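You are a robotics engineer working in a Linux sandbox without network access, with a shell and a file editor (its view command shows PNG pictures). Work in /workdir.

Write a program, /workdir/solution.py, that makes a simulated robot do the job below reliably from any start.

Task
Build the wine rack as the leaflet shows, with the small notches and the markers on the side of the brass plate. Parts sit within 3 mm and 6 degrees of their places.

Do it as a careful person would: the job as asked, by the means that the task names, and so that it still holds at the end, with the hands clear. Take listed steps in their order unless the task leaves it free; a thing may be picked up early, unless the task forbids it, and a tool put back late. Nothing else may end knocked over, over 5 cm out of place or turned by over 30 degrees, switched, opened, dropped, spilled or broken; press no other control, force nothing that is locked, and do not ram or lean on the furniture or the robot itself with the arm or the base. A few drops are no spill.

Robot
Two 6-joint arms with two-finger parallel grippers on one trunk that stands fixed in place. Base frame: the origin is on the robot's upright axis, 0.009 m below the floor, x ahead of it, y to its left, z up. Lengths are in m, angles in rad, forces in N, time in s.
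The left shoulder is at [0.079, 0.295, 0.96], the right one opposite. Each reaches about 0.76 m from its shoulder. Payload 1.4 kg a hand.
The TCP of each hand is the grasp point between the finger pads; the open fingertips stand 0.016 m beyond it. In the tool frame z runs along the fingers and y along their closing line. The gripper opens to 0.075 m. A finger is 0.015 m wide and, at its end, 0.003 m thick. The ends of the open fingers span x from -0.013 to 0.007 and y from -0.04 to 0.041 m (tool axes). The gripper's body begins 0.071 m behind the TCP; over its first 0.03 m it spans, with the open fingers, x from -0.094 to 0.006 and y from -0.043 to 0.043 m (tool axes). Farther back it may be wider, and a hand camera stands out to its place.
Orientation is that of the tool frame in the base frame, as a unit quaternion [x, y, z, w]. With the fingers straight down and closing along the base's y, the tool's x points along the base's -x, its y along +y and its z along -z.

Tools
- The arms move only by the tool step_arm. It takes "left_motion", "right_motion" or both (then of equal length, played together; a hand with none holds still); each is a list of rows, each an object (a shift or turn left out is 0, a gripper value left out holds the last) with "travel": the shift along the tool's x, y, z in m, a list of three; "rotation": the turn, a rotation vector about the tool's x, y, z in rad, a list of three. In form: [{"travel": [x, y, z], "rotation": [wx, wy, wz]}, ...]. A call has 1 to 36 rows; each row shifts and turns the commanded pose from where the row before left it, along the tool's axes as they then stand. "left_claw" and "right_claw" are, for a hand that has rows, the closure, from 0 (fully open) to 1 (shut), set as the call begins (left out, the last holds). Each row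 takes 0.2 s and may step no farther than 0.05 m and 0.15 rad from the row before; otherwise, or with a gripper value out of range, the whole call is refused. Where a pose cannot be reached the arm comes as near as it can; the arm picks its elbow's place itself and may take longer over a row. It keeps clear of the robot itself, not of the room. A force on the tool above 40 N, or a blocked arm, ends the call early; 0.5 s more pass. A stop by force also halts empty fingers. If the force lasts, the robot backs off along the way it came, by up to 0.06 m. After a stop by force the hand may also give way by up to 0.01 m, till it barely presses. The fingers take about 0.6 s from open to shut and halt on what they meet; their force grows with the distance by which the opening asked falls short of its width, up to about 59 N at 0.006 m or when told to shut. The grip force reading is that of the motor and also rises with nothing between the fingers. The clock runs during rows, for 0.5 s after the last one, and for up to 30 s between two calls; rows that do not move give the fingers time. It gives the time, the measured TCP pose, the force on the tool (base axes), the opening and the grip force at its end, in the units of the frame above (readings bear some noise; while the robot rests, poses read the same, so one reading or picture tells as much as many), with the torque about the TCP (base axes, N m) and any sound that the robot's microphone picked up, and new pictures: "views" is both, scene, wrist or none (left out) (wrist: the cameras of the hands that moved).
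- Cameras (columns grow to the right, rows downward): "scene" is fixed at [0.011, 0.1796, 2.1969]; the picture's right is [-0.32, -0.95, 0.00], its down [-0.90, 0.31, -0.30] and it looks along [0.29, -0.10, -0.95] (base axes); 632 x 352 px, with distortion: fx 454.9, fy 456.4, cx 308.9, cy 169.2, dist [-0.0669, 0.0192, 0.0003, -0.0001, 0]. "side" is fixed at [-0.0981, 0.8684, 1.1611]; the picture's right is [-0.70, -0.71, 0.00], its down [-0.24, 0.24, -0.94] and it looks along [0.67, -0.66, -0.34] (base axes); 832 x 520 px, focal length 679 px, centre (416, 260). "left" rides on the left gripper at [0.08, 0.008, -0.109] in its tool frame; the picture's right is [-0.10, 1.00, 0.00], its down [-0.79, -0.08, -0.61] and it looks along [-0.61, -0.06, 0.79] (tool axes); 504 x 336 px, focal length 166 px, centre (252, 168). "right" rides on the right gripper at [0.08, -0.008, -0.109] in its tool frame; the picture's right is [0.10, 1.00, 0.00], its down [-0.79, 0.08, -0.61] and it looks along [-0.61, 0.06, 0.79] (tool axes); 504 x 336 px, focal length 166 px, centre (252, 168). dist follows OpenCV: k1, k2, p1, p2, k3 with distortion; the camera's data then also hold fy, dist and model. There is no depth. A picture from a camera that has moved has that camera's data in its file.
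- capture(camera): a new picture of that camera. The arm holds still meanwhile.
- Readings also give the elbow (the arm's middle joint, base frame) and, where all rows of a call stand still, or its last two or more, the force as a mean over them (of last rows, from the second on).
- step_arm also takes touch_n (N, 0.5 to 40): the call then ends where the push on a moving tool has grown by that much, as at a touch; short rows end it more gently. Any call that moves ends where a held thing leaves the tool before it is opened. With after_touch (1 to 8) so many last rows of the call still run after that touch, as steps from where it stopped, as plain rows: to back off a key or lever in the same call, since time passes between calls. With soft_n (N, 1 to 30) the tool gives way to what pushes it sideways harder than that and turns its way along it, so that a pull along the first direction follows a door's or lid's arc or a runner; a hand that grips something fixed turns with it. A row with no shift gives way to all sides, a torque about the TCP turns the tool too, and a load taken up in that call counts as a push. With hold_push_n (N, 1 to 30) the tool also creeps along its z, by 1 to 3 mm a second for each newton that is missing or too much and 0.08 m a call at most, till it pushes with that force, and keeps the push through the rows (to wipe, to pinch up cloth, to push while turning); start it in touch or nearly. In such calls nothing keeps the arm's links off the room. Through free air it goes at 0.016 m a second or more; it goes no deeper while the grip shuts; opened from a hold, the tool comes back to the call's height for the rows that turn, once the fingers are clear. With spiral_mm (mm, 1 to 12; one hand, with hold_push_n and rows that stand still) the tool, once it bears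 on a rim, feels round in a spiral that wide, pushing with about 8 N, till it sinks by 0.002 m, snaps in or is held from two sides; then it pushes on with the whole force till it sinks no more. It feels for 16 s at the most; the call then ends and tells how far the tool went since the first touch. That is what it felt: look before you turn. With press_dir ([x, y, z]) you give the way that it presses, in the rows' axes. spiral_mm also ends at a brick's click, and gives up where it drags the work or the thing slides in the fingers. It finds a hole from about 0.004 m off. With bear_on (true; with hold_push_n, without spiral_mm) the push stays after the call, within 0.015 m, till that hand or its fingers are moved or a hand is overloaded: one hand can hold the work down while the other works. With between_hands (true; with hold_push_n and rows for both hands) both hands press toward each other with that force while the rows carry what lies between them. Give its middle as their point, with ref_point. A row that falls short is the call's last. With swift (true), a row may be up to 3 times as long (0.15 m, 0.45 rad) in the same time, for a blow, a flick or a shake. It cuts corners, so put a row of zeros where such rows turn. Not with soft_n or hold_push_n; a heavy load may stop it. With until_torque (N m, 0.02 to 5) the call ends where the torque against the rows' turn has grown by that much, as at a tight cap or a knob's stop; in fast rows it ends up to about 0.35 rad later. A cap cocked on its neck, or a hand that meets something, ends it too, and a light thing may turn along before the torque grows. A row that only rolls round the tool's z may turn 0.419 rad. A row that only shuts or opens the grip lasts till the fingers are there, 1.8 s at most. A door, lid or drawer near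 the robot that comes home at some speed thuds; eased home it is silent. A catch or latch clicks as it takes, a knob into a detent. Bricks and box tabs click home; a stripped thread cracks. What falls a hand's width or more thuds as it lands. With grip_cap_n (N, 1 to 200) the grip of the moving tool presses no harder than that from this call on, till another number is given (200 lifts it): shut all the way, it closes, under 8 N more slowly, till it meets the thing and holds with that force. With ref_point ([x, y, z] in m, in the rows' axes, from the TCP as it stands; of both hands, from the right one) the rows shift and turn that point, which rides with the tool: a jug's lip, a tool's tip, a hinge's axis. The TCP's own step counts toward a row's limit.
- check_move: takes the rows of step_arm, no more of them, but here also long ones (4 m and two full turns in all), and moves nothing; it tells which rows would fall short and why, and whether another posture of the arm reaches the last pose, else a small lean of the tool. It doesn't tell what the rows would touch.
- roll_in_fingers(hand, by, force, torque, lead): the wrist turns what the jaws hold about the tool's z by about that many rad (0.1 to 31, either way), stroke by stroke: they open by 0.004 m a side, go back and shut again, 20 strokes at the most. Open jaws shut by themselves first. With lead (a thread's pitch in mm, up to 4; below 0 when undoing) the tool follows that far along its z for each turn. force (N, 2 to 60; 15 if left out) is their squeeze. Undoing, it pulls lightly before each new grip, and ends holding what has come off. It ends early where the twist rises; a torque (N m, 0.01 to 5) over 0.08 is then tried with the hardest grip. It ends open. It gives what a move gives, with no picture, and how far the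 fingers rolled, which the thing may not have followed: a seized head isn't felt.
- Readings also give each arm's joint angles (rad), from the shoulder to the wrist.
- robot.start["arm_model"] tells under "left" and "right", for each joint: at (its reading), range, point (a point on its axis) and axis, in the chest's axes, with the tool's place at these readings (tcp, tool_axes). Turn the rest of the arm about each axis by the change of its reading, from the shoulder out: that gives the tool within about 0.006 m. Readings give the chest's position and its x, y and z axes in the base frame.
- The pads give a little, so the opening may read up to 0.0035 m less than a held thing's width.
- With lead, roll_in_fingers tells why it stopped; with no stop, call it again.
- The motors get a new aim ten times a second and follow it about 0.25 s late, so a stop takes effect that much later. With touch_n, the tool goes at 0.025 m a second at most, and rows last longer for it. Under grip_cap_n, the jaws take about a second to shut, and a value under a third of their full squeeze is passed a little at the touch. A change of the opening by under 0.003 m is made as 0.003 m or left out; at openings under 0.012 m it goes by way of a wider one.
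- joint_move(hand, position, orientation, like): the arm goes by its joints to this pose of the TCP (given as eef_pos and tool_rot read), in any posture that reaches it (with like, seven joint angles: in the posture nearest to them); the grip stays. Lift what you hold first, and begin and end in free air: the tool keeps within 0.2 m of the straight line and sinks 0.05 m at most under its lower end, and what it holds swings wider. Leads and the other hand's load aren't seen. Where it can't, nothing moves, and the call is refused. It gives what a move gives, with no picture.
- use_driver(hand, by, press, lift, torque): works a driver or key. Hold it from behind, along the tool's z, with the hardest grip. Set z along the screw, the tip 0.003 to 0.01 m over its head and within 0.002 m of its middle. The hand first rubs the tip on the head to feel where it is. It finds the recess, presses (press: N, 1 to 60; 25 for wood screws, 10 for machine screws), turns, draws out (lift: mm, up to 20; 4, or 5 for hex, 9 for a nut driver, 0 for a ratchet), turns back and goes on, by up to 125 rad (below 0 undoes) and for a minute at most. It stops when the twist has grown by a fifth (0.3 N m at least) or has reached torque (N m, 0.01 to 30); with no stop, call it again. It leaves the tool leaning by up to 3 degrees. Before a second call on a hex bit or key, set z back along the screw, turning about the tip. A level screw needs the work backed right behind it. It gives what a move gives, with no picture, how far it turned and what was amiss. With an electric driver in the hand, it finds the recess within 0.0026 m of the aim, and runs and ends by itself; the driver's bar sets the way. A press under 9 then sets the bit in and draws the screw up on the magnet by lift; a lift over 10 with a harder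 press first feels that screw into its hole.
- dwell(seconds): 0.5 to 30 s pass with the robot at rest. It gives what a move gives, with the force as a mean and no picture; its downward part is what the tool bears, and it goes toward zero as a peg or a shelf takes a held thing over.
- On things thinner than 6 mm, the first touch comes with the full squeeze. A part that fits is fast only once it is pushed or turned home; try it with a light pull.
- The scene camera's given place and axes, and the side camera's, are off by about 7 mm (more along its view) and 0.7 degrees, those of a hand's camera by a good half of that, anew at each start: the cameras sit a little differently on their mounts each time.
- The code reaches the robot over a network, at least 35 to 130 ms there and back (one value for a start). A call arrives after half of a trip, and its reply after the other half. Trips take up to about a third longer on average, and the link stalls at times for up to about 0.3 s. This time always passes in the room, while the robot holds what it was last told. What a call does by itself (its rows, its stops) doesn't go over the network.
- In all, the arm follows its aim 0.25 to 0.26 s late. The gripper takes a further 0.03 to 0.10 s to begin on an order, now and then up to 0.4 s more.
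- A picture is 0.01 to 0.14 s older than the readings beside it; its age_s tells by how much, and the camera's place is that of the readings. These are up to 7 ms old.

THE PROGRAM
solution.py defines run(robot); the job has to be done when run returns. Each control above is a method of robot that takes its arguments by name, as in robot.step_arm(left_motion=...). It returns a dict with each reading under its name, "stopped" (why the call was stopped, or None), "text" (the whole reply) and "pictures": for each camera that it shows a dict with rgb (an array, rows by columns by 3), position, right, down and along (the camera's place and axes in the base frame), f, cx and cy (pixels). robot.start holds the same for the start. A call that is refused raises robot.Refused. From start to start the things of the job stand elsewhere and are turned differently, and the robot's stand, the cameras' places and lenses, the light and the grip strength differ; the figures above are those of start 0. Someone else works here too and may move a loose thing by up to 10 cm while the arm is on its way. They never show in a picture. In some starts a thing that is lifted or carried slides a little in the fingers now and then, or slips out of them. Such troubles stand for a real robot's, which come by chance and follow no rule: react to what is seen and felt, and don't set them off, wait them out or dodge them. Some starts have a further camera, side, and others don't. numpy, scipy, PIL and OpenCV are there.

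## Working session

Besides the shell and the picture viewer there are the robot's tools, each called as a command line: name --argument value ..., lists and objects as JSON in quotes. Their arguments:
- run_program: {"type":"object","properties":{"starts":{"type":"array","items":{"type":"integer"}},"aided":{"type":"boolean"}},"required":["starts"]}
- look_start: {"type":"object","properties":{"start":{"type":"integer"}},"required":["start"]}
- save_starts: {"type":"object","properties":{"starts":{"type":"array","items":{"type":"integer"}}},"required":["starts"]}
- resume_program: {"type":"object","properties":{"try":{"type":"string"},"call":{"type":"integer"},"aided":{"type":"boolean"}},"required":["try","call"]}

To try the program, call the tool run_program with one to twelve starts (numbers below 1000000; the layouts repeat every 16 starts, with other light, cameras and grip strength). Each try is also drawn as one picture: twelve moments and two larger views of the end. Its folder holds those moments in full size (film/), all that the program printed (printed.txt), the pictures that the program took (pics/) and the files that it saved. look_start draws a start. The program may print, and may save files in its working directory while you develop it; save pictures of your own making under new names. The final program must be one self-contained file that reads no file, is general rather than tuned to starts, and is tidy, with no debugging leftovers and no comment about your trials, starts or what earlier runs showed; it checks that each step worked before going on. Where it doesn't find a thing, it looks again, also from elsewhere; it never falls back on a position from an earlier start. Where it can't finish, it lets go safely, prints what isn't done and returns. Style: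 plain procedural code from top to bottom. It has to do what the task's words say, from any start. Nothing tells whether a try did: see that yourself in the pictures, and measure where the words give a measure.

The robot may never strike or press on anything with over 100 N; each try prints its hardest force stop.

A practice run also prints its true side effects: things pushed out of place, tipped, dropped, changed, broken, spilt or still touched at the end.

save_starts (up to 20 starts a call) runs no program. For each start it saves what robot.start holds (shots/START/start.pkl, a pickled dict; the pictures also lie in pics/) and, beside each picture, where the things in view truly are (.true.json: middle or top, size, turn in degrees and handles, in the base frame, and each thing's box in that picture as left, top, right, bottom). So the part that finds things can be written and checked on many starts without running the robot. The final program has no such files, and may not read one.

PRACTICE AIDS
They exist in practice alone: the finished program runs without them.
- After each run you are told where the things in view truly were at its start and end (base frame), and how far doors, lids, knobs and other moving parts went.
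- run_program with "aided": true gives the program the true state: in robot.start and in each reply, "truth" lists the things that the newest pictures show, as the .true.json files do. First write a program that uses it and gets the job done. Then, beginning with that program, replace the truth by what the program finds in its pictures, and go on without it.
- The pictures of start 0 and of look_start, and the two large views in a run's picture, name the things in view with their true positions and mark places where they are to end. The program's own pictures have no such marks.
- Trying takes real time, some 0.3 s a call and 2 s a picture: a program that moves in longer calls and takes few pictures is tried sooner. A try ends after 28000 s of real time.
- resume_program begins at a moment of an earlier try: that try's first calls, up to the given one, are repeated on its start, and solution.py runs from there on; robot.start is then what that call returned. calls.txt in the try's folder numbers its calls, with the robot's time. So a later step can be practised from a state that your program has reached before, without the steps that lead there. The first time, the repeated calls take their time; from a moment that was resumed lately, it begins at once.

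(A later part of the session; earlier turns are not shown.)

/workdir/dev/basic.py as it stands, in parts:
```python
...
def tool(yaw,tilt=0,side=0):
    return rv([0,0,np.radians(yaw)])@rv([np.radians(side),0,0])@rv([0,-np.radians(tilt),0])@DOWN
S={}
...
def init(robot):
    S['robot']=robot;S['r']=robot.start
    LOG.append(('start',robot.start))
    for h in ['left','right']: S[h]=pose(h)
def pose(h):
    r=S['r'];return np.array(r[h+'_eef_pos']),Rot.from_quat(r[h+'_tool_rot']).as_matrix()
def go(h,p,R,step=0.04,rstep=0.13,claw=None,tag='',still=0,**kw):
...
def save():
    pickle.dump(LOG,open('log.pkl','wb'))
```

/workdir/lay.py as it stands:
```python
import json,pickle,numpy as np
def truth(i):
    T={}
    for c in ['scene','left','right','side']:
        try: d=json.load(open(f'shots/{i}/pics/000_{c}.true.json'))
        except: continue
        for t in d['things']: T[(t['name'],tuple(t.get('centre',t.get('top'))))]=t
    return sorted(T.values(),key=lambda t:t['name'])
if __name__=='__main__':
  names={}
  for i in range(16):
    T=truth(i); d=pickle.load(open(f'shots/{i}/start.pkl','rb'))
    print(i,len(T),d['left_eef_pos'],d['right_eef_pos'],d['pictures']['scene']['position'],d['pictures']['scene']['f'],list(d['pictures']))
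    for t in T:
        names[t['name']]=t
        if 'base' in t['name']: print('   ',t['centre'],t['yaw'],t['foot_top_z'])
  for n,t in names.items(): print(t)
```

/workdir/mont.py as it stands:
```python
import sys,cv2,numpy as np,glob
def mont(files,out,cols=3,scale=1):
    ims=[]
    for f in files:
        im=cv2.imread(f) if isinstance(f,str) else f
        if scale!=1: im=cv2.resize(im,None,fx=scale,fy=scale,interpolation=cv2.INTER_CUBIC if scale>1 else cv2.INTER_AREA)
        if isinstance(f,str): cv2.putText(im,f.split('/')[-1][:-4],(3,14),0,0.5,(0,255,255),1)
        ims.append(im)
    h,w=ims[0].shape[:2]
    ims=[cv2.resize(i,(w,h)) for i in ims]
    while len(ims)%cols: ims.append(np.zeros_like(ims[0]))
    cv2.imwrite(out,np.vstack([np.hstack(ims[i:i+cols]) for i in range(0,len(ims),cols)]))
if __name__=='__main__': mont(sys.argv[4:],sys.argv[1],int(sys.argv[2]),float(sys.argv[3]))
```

View /workdir/v/a.png

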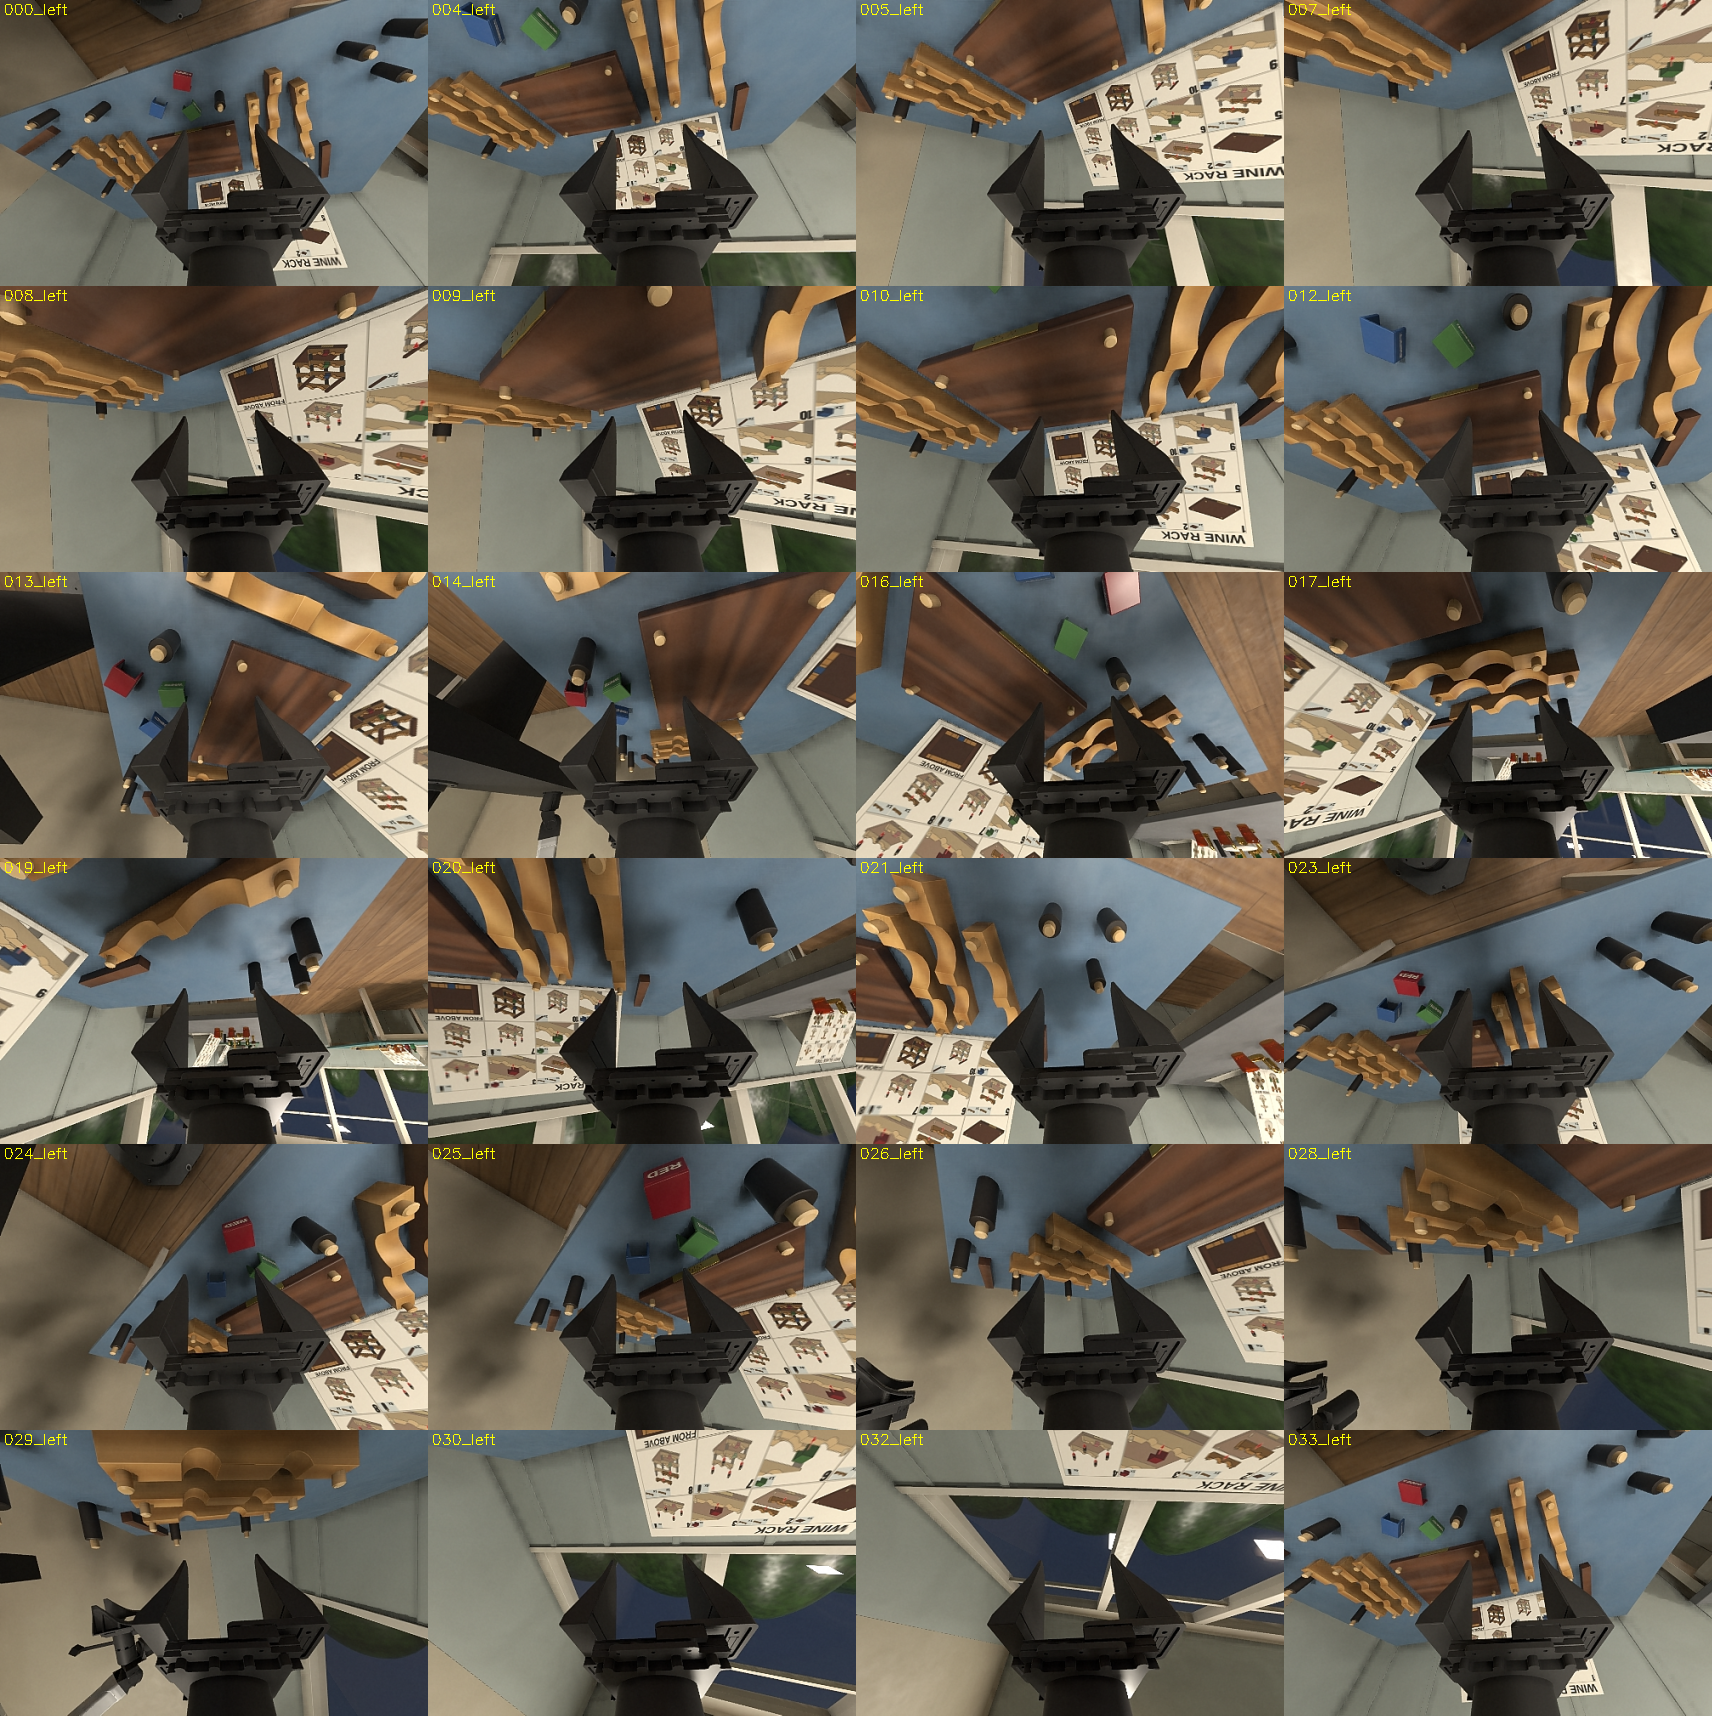

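```bash
cd /workdir; python3 -c "
import cv2
from mont import mont
P='runs/003_start0/pics/'
def c(n,x,y,w=200,h=130): return cv2.imread(P+n+'.png')[y:y+h,x:x+w]
mont([c('029_left',130,0),c('029_left',260,0),c('025_left',290,0),c('025_left',190,0),c('019_left',100,0),c('012_left',300,0),c('000_side',250,310),c('000_side',450,250)],'v/a.png',2,4)
"
```

```text
(no output)
```

View /workdir/v/a.png

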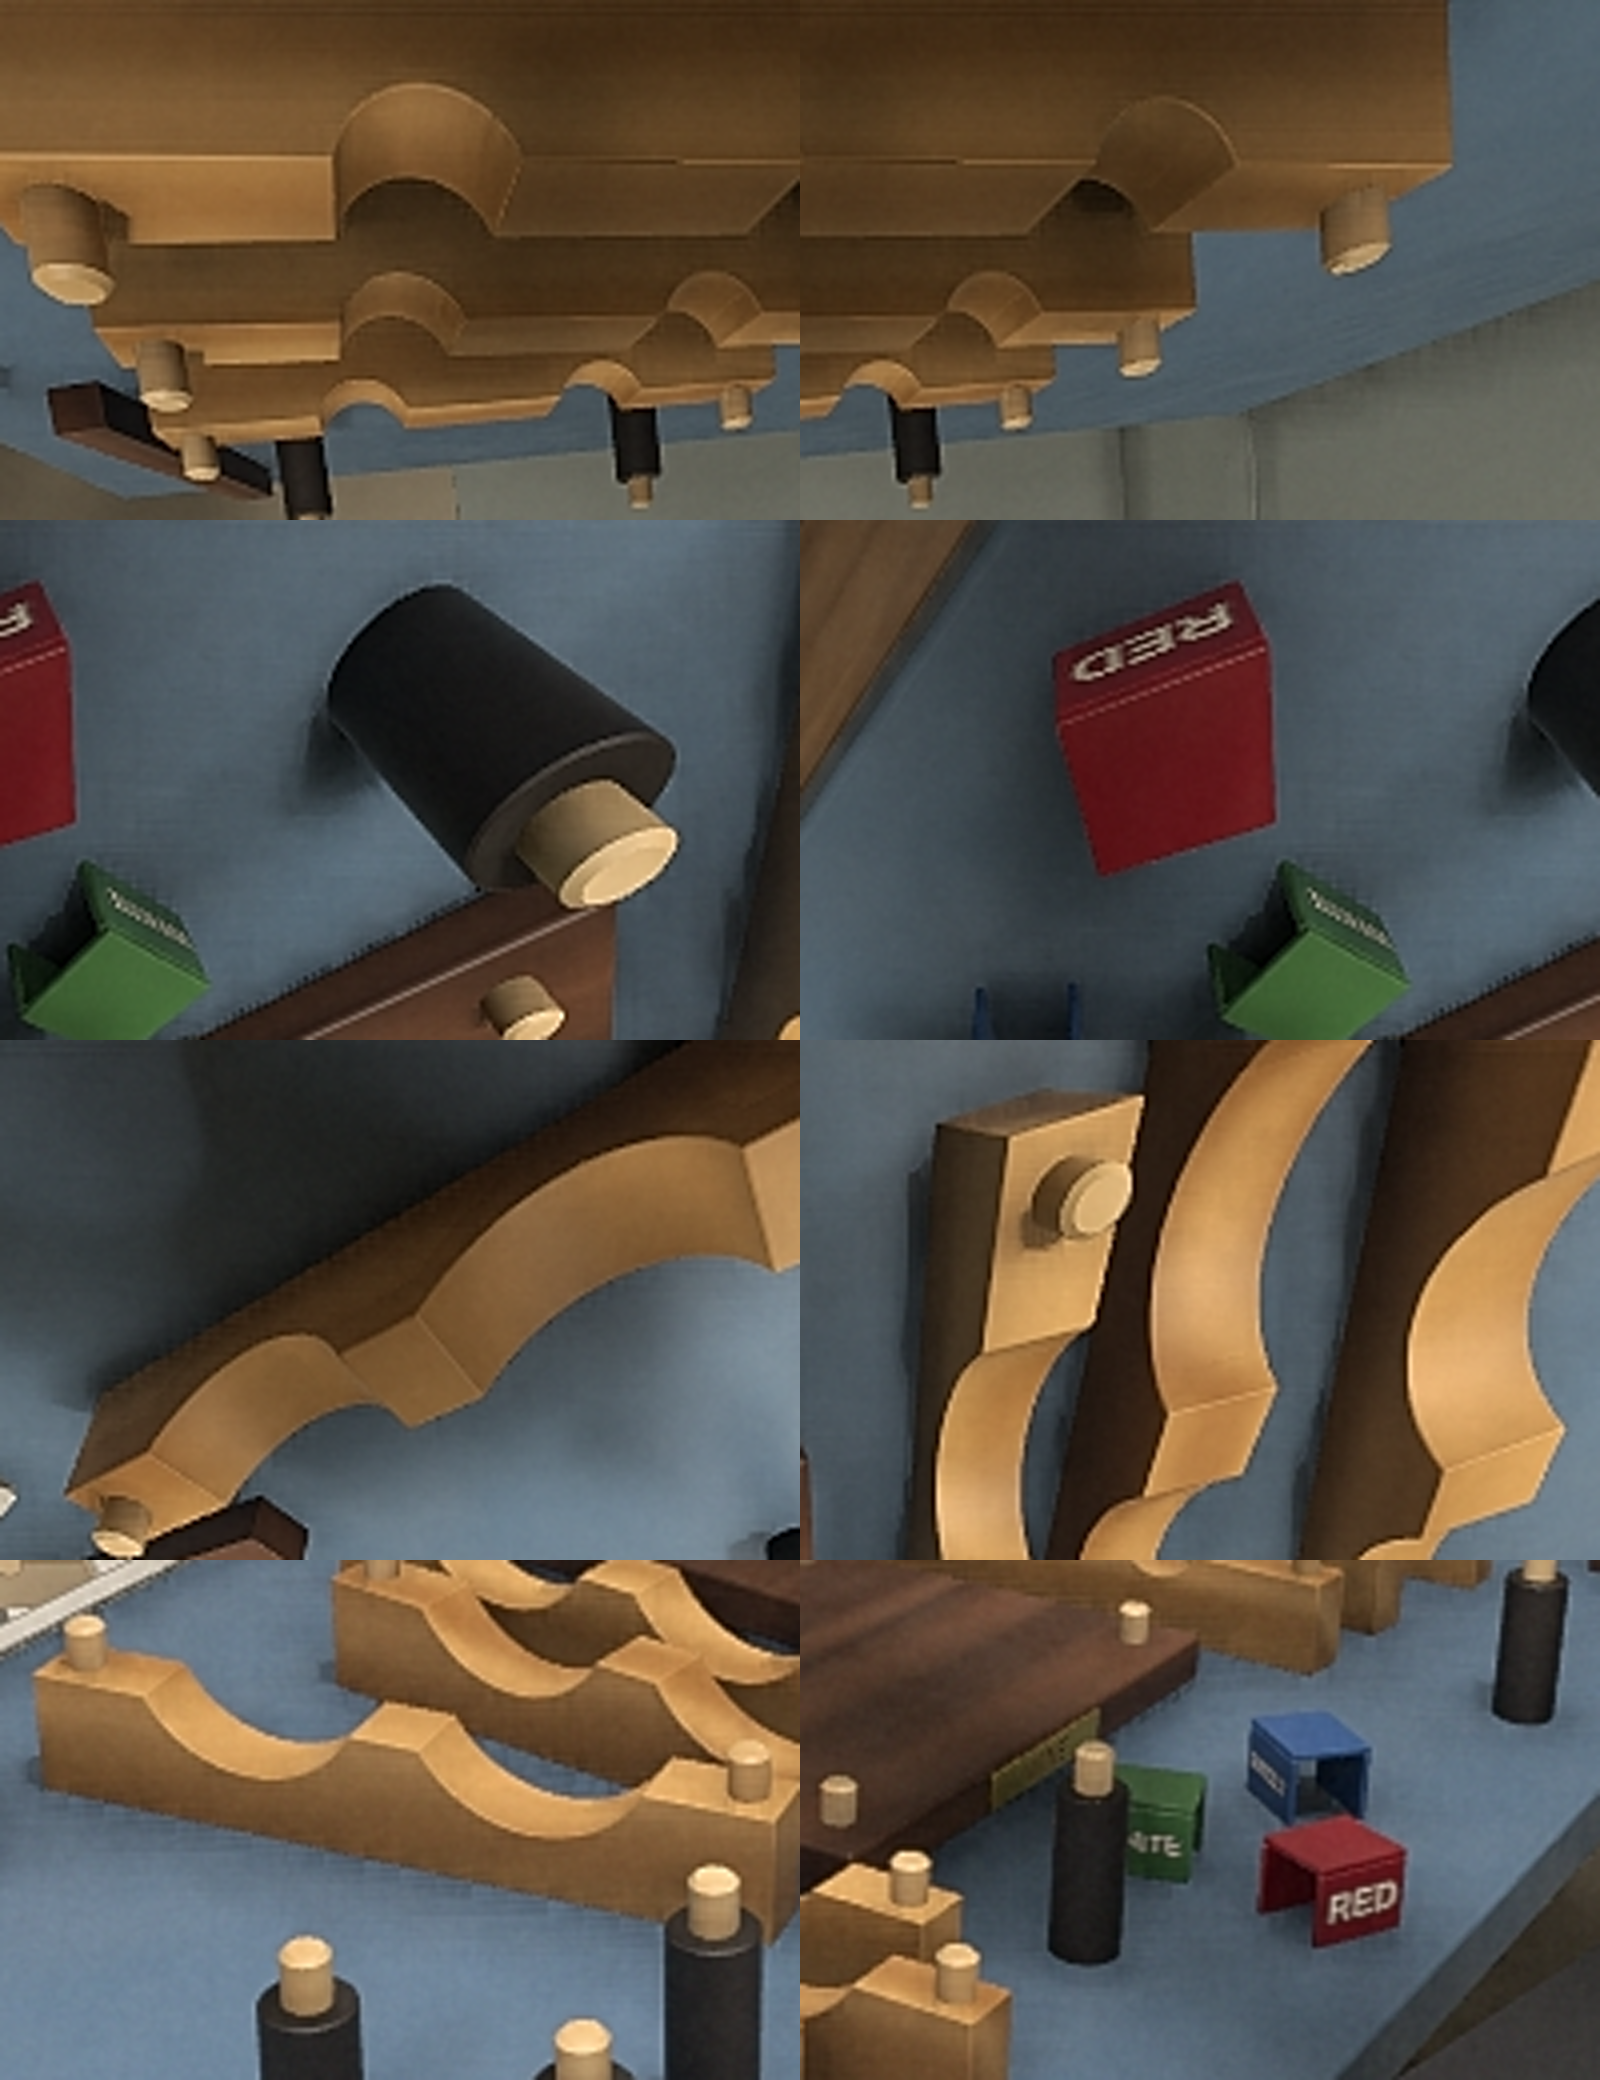

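save_starts --starts '[16,17,18,19,20,21,22,23,24,25,26,27,28,29,30,31,32,48,1000,1001]'

```text
shots/16: start.pkl, pics/000_scene.true.json, pics/000_right.true.json, pics/000_left.true.json, pics/000_side.true.json
shots/17: start.pkl, pics/000_scene.true.json, pics/000_right.true.json, pics/000_left.true.json, pics/000_side.true.json
shots/18: start.pkl, pics/000_scene.true.json, pics/000_right.true.json, pics/000_left.true.json, pics/000_side.true.json
shots/19: start.pkl, pics/000_scene.true.json, pics/000_right.true.json, pics/000_left.true.json, pics/000_side.true.json
shots/20: start.pkl, pics/000_scene.true.json, pics/000_right.true.json, pics/000_left.true.json, pics/000_side.true.json
shots/21: start.pkl, pics/000_scene.true.json, pics/000_right.true.json, pics/000_left.true.json, pics/000_side.true.json
shots/22: start.pkl, pics/000_scene.true.json, pics/000_right.true.json, pics/000_left.true.json, pics/000_side.true.json
shots/23: start.pkl, pics/000_scene.true.json, pics/000_right.true.json, pics/000_left.true.json, pics/000_side.true.json
shots/24: start.pkl, pics/000_scene.true.json, pics/000_right.true.json, pics/000_left.true.json, pics/000_side.true.json
shots/25: start.pkl, pics/000_scene.true.json, pics/000_right.true.json, pics/000_left.true.json, pics/000_side.true.json
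shots/26: start.pkl, pics/000_scene.true.json, pics/000_right.true.json, pics/000_left.true.json, pics/000_side.true.json
shots/27: start.pkl, pics/000_scene.true.json, pics/000_right.true.json, pics/000_left.true.json, pics/000_side.true.json
shots/28: start.pkl, pics/000_scene.true.json, pics/000_right.true.json, pics/000_left.true.json, pics/000_side.true.json
shots/29: start.pkl, pics/000_scene.true.json, pics/000_right.true.json, pics/000_left.true.json, pics/000_side.true.json
shots/30: start.pkl, pics/000_scene.true.json, pics/000_right.true.json, pics/000_left.true.json, pics/000_side.true.json
shots/31: start.pkl, pics/000_scene.true.json, pics/000_right.true.json, pics/000_left.true.json, pics/000_side.true.json
shots/32: start.pkl, pics/000_scene.true.json, pics/000_right.true.json, pics/000_left.true.json, pics/000_side.true.json
shots/48: start.pkl, pics/000_scene.true.json, pics/000_right.true.json, pics/000_left.true.json, pics/000_side.true.json
shots/1000: start.pkl, pics/000_scene.true.json, pics/000_right.true.json, pics/000_left.true.json, pics/000_side.true.json
shots/1001: start.pkl, pics/000_scene.true.json, pics/000_right.true.json, pics/000_left.true.json, pics/000_side.true.json
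```

```bash
cd /workdir; python3 -c "
from lay import *
import cv2
from mont import mont
for i in [0,16,32,48,1,17,8,24,1000,9,1001]:
    T=truth(i); d=pickle.load(open(f'shots/{i}/start.pkl','rb'))
    b=[t for t in T if 'base' in t['name']][0]
    print(i,d['left_eef_pos'],d['pictures']['scene']['position'],d['pictures']['scene']['f'],list(d['pictures']),b['centre'],b['yaw'],d['pictures']['left']['f'])
ims=[]
for i in range(16):
    d=json.load(open(f'shots/{i}/pics/000_side.true.json'));c=json.load(open(f'shots/{i}/pics/000_side.json'))
    for t in d['things']:
        if 'marker' in t['name']:
            x0,y0,x1,y1=t['box'];cx,cy=(x0+x1)//2,(y0+y1)//2
            im=cv2.resize(cv2.getRectSubPix(cv2.imread(f'shots/{i}/pics/000_side.png'),(50,50),(cx,cy)),None,fx=3,fy=3,interpolation=cv2.INTER_CUBIC)
            v=np.array(c['position'])-t['centre'];a=(np.degrees(np.arctan2(v[1],v[0]))-t['yaw']+180)%360-180
            cv2.putText(im,'%d'%a,(2,14),0,.5,(0,255,255));ims.append((a,im))
ims.sort(key=lambda x:x[0])
mont([i[1] for i in ims],'v/a.png',8)
for i in range(16):
    T=truth(i)
    print(i,[ (t['name'][:6],round(min(np.hypot(t['centre'][0]-.06,t['centre'][1]-s) for s in (.3,-.3)),2)) for t in T if min(np.hypot(t['centre'][0]-.06,t['centre'][1]-s) for s in (.3,-.3))>0.46 or min(np.hypot(t['centre'][0]-.06,t['centre'][1]-s) for s in (.3,-.3))<0.23])
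"
```

```text
0 [0.3295, 0.2193, 0.9676] [0.011  0.1796 2.1969] 454.9 ['scene', 'right', 'left', 'side'] [0.563, 0.139, 0.767] -81.0 165.7
16 [0.3239, 0.226, 0.9494] [0.9241 0.0683 2.1837] 454.9 ['scene', 'right', 'left', 'side'] [0.563, 0.139, 0.748] -81.0 165.7
32 [0.2401, 0.4892, 0.9662] [0.5809 0.1383 1.9204] 430.4 ['scene', 'right', 'left', 'side'] [0.563, 0.139, 0.766] -81.0 165.7
48 [0.3186, 0.2347, 0.9683] [ 0.3273 -0.2797  1.8469] 315.8 ['scene', 'right', 'left', 'side'] [0.563, 0.139, 0.768] -81.0 165.7
1 [0.3504, 0.1823, 0.9534] [0.3977 0.2003 1.9031] 283.4 ['scene', 'right', 'left', 'side'] [0.582, 0.066, 0.751] -76.0 165.7
17 [0.353, 0.1762, 0.9565] [0.0864 0.2079 2.2475] 378.8 ['scene', 'right', 'left', 'side'] [0.582, 0.066, 0.754] -76.0 165.7
8 [0.2623, 0.0654, 0.9636] [-0.0097  0.1496  2.2435] 454.9 ['scene', 'right', 'left', 'side'] [0.452, -0.089, 0.759] -95.0 165.7
24 [0.3179, 0.093, 0.964] [0.4241 0.1131 2.2849] 454.9 ['scene', 'right', 'left', 'side'] [0.452, -0.089, 0.761] -95.0 165.7
1000 [0.3208, 0.0931, 0.963] [0.157  0.2565 1.8796] 318.5 ['scene', 'right', 'left', 'side'] [0.452, -0.089, 0.76] -95.0 165.7
9 [0.3446, 0.1902, 0.9566] [0.0942 0.5123 2.1443] 454.9 ['scene', 'right', 'left', 'side'] [0.456, 0.001, 0.754] -101.0 165.7
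1001 [0.3071, 0.1245, 0.9637] [0.1815 0.0022 1.8895] 426.6 ['scene', 'right', 'left', 'side'] [0.456, 0.001, 0.761] -101.0 165.7
0 [('neck r', np.float64(0.58)), ('neck r', np.float64(0.56)), ('rack p', np.float64(0.46)), ('rack p', np.float64(0.64)), ('wine r', np.float64(0.53))]
1 [('neck r', np.float64(0.55)), ('neck r', np.float64(0.53)), ('rack p', np.float64(0.22)), ('rack p', np.float64(0.48)), ('rack p', np.float64(0.46)), ('wine r', np.float64(0.57))]
2 [('bottle', np.float64(0.53)), ('bottle', np.float64(0.57)), ('neck r', np.float64(0.63)), ('neck r', np.float64(0.55)), ('rack p', np.float64(0.46)), ('rack p', np.float64(0.61)), ('wine r', np.float64(0.56))]
3 [('bottle', np.float64(0.54)), ('neck r', np.float64(0.49)), ('rack p', np.float64(0.23)), ('wine r', np.float64(0.54))]
4 [('bottle', np.float64(0.61)), ('bottle', np.float64(0.6)), ('bottle', np.float64(0.75)), ('neck r', np.float64(0.5)), ('neck r', np.float64(0.47)), ('rack p', np.float64(0.5)), ('rack p', np.float64(0.48)), ('wine r', np.float64(0.58))]
5 [('bottle', np.float64(0.56)), ('bottle', np.float64(0.52)), ('rack p', np.float64(0.15)), ('wine r', np.float64(0.5))]
6 [('bottle', np.float64(0.51)), ('bottle', np.float64(0.66)), ('bottle', np.float64(0.59)), ('neck r', np.float64(0.5)), ('rack p', np.float64(0.54)), ('wine r', np.float64(0.62))]
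7 [('bottle', np.float64(0.62)), ('bottle', np.float64(0.46)), ('bottle', np.float64(0.57)), ('neck r', np.float64(0.58)), ('neck r', np.float64(0.52)), ('rack p', np.float64(0.63)), ('wine r', np.float64(0.59))]
8 [('bottle', np.float64(0.46)), ('rack p', np.float64(0.19)), ('rack p', np.float64(0.15)), ('rack p', np.float64(0.21))]
9 [('bottle', np.float64(0.48)), ('rack p', np.float64(0.22)), ('rack p', np.float64(0.16)), ('wine r', np.float64(0.5))]
10 [('bottle', np.float64(0.49)), ('green ', np.float64(0.47)), ('neck r', np.float64(0.54)), ('neck r', np.float64(0.51)), ('rack p', np.float64(0.53)), ('rack p', np.float64(0.71)), ('wine r', np.float64(0.53))]
11 [('bottle', np.float64(0.52)), ('bottle', np.float64(0.55)), ('bottle', np.float64(0.61)), ('rack p', np.float64(0.53)), ('rack p', np.float64(0.67)), ('wine r', np.float64(0.57))]
12 [('rack p', np.float64(0.48)), ('rack p', np.float64(0.61)), ('rack p', np.float64(0.19)), ('red wi', np.float64(0.2))]
13 [('bottle', np.float64(0.51)), ('bottle', np.float64(0.6)), ('bottle', np.float64(0.48)), ('neck r', np.float64(0.56)), ('rack p', np.float64(0.22)), ('wine r', np.float64(0.52))]
14 [('bottle', np.float64(0.49)), ('bottle', np.float64(0.57)), ('neck r', np.float64(0.51)), ('neck r', np.float64(0.48)), ('rack p', np.float64(0.19)), ('rack p', np.float64(0.21)), ('wine r', np.float64(0.54))]
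15 [('green ', np.float64(0.21)), ('rack p', np.float64(0.23)), ('rack p', np.float64(0.22))]
```

View /workdir/v/a.png

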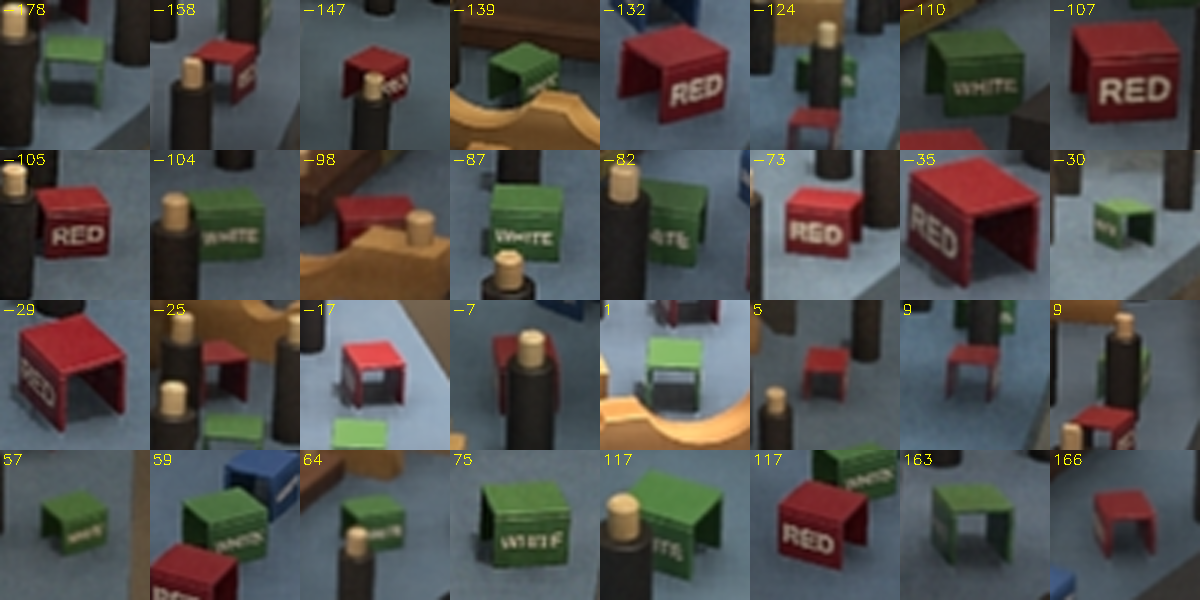

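```bash
cd /workdir; cat >> dev/basic.py <<'E'
def goc(h,p,R,n=2,**kw):
    p=np.array(p,float)
    go(h,p,R)
    for i in range(n):
        pm,Rm=pose(h);pc,Rc=S[h]
        r=go(h,pc+p-pm,R@Rm.T@Rc,**(kw if i==n-1 else {}))
    return r
E
cat dev/basic.py > solution.py; cat >> solution.py <<'E'
def run(robot):
    init(robot)
    h='right'
    b=robot.start['truth'];print(str(b)[:300])
    R=tool(20,20)
    goc(h,[.51,-.104,.88],R,views='wrist')
    goc(h,[.51,-.104,.81],R,views='wrist',claw=.3)
    goc(h,[.51,-.104,.775],R,views='wrist')
    go(h,*S[h],claw=1,still=4,views='both')
    robot.capture(camera='side')
    p,Rc=S[h]
    for i in range(1,7):
        r=go(h,p+[-.025*i,0,0],Rc,step=.005,views='both' if i%3==0 else 'none')
    print(r['text'])
    go(h,*S[h],claw=0.3,still=4)
    go(h,S[h][0]+[0,0,.12],Rc,views='both')
    save()
E
```

```text
(no output)
```

run_program --starts '[6]' --aided true

```text
start 6: the program ran to its end; ended at 24 s after 19 calls; force stops 0; side effects: none; picture: runs/005_start6/film.png
truly, at the start (base frame, m): wine rack base middle [0.606, -0.012, 0.752], turned -99.0 degrees; bottle rail middle [0.562, 0.215, 0.761], turned -12.0 degrees; neck rail middle [0.552, -0.198, 0.761], turned -14.0 degrees; red wine marker middle [0.49, 0.166, 0.748], turned -160.0 degrees; rack post middle [0.458, 0.415, 0.77], turned -83.0 degrees; rack post middle [0.578, 0.449, 0.77], turned -69.0 degrees; rack post middle [0.433, 0.194, 0.77], turned 34.0 degrees; rack post middle [0.417, 0.332, 0.77], turned 71.0 degrees; bottle rail middle [0.717, 0.243, 0.761], turned -9.0 degrees; neck rail middle [0.498, -0.251, 0.761], turned -15.0 degrees; green wine marker middle [0.427, 0.066, 0.748], turned -158.0 degrees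; rack post middle [0.439, -0.079, 0.77], turned 129.0 degrees; rack post middle [0.424, -0.333, 0.77], turned -60.0 degrees; rack post middle [0.343, -0.346, 0.77], turned -79.0 degrees; rack post middle [0.381, -0.279, 0.77], turned -37.0 degrees; bottle rail middle [0.65, 0.344, 0.761], turned -21.0 degrees
truly, at the end (base frame, m): wine rack base middle [0.521, -0.037, 0.752], turned -117.0 degrees; bottle rail middle [0.562, 0.215, 0.761], turned -12.0 degrees; neck rail middle [0.544, -0.209, 0.761], turned -15.0 degrees; red wine marker middle [0.49, 0.166, 0.748], turned -160.0 degrees; rack post middle [0.458, 0.415, 0.77], turned -83.0 degrees; rack post middle [0.578, 0.449, 0.77], turned -69.0 degrees; rack post middle [0.433, 0.194, 0.77], turned 34.0 degrees; rack post middle [0.417, 0.332, 0.77], turned 71.0 degrees; bottle rail middle [0.717, 0.243, 0.761], turned -9.0 degrees; neck rail middle [0.498, -0.251, 0.761], turned -15.0 degrees; green wine marker middle [0.427, 0.066, 0.748], turned -158.0 degrees; rack post middle [0.385, -0.058, 0.77], turned 116.0 degrees; rack post middle [0.424, -0.333, 0.77], turned -60.0 degrees; rack post middle [0.343, -0.346, 0.77], turned -79.0 degrees; rack post middle [0.381, -0.279, 0.77], turned -37.0 degrees; bottle rail middle [0.65, 0.344, 0.761], turned -21.0 degrees
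.7991] err [0.2 1.1 9.6] [ 0.05 -0.93  0.32] F [-5.1, -2.7, 0.2] [-0.05, -0.03, 0.03] 0.053 None 6.4
 right cmd [ 0.51  -0.104  0.775] err [-0.4  1.4 13.4] [ 0.02 -0.22 -0.01] F [0.6, -0.1, 1.9] [-0.03, 0.05, 0.04] 0.053 None 7.2
 right cmd [ 0.5104 -0.1054  0.7616] err [ 3.8  3.1 14.3] [ 0.31 -1.1  -0.23] F [0.4, 0.8, 1.7] [-0.03, 0.07, -0.03] 0.053 None 7.9
 right cmd [ 0.5062 -0.1071  0.7607] err [ 8.6  4.9 14.6] [ 0.61 -2.12 -0.32] F [0.7, 1.0, 2.2] [0.0, 0.07, -0.05] 0.053 None 8.7
 right cmd [ 0.5062 -0.1071  0.7607] err [ 7.9  3.9 13.7] [ 0.67 -1.99 -0.08] F [0.4, -0.6, 2.5] [0.11, 0.09, -0.02] 0.0114 None 10.6
 right cmd [ 0.4812 -0.1071  0.7607] err [30.5  6.4 14.5] [ 2.49 -5.96  0.37] F [9.2, 2.6, 1.7] [0.1, 0.17, 0.15] 0.0114 None 12.4
 right cmd [ 0.4562 -0.1071  0.7607] err [40.3  8.  13.9] [ 3.22 -7.71 -0.72] F [10.0, 2.4, -0.1] [0.13, 0.04, 0.03] 0.0114 None 14.0
 right cmd [ 0.4312 -0.1071  0.7607] err [43.8 10.5 14.1] [ 3.64 -8.23 -1.24] F [9.1, 1.9, 0.9] [0.05, -0.03, 0.0] 0.0114 None 15.8
 right cmd [ 0.4062 -0.1071  0.7607] err [43.1 11.5 13.8] [ 3.93 -8.15 -1.67] F [8.2, 1.9, -0.2] [0.17, -0.1, -0.07] 0.0114 None 17.3
 right cmd [ 0.3812 -0.1071  0.7607] err [42.3 13.1 13.6] [ 4.12 -7.89 -1.63] F [8.4, 1.8, 0.7] [0.23, 0.04, -0.04] 0.0113 None 19.1
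 right cmd [ 0.3562 -0.1071  0.7607] err [42.6 14.7 13.8] [ 4.25 -7.87 -1.72] F [8.8, 2.0, 0.2] [0.17, 0.02, -0.05] 0.0113 None 20.8
time_s: 20.8
left_eef_pos: [0.2594, 0.4619, 0.9807]
left_tool_rot: [-0.006, 1.0, 0.001, -0.011]
left_contact_force: [0.4, 0.6, 0.2]
left_wrist_torque: [0.02, -0.03, -0.01]
left_width: 0.075
left_finger_force: 0.0
left_joint angles: [-0.579, 0.096, 0.0, 1.728, 1.339, 1.585, -0.567]
left_elbow: [0.0981, 0.3249, 1.2232]
right_eef_pos: [0.3988, -0.0924, 0.7745]
right_tool_rot: [-0.154, 0.958, 0.051, 0.234]
right_contact_force: [8.8, 2.0, 0.2]
right_wrist_torque: [0.17, 0.02, -0.05]
right_width: 0.0113
right_finger_force: 52.2
right_joint angles: [0.562, 0.515, 0.0, 2.101, 0.049, 1.658, 0.222]
right_elbow: [0.187, -0.22, 1.19]
right joints allow a turn about the tool's z of: [1.92, -2.269]
chest position: [0.0001, -0.0001, 0.9601]
chest axes: [[1.0, 0.0, -0.0001], [0.0, 1.0, 0.0], [0.0001, 0.0, 1.0]]
 right cmd [ 0.3562 -0.1071  0.7607] err [35.9  6.9 14.5] [ 2.23 -7.02 -1.93] F [5.3, 0.3, 2.5] [0.11, -0.08, -0.11] 0.0526 None 22.6
 right cmd [ 0.3562 -0.1071  0.8807] err [11.4 -0.5 -1.6] [ 0.79 -2.06 -0.77] F [0.9, 0.0, -2.7] [-0.01, -0.07, -0.04] 0.0527 None 23.7
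```

View /workdir/runs/005_start6/film.png

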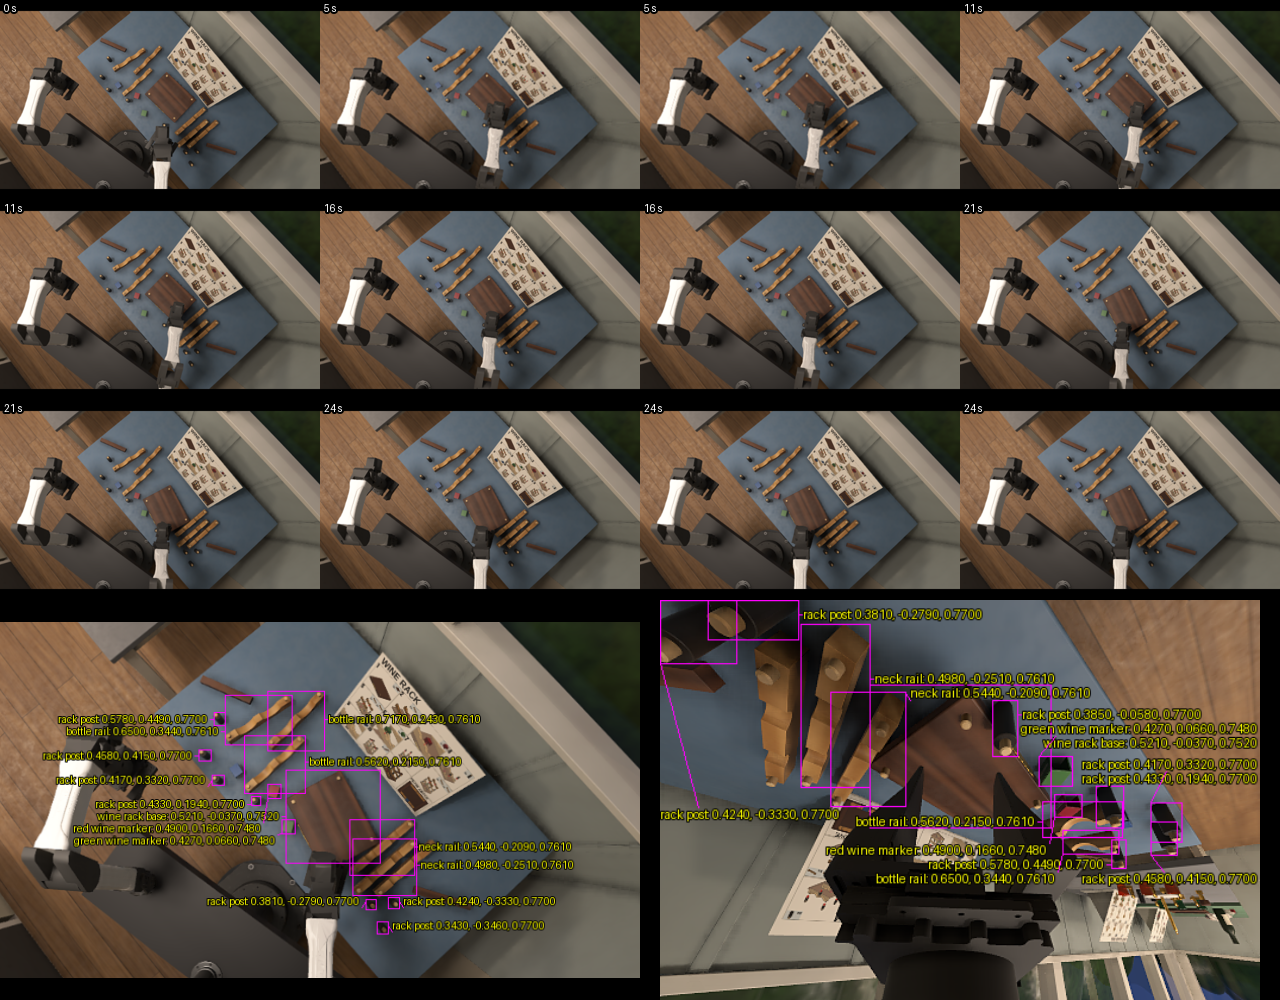

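```bash
cd /workdir; head -c 400 runs/005_start6/printed.txt; ls runs/005_start6/film; cat runs/005_start6/calls.txt | head -5 | cut -c1-200
```

```text
[{'name': 'wine rack base', 'centre': [0.606, -0.012, 0.752], 'size': [0.26, 0.2, 0.036], 'yaw': -99.0, 'tilt': 0, 'foot_top_z': [0.734, 0.77]}, {'name': 'bottle rail', 'centre': [0.562, 0.215, 0.761], 'size': [0.24, 0.024, 0.054], 'yaw': -12.0, 'tilt': 0, 'foot_top_z': [0.734, 0.788]}, {'name': 'ne
 right cmd [ 0.51  -0.104  0.88 ] err [-13.7  -2.6   1. ] [-0.39  1.85 -1.07] F [-7.3, -2.6, -0.6] 00_0s.png
01_5s.png
02_5s.png
03_11s.png
04_11s.png
05_16s.png
06_16s.png
07_21s.png
08_21s.png
09_24s.png
10_24s.png
11_24s.png
1 1.8 s step_arm
2 2.5 s step_arm
3 3.3 s step_arm
4 4.4 s step_arm
5 5.2 s step_arm
```

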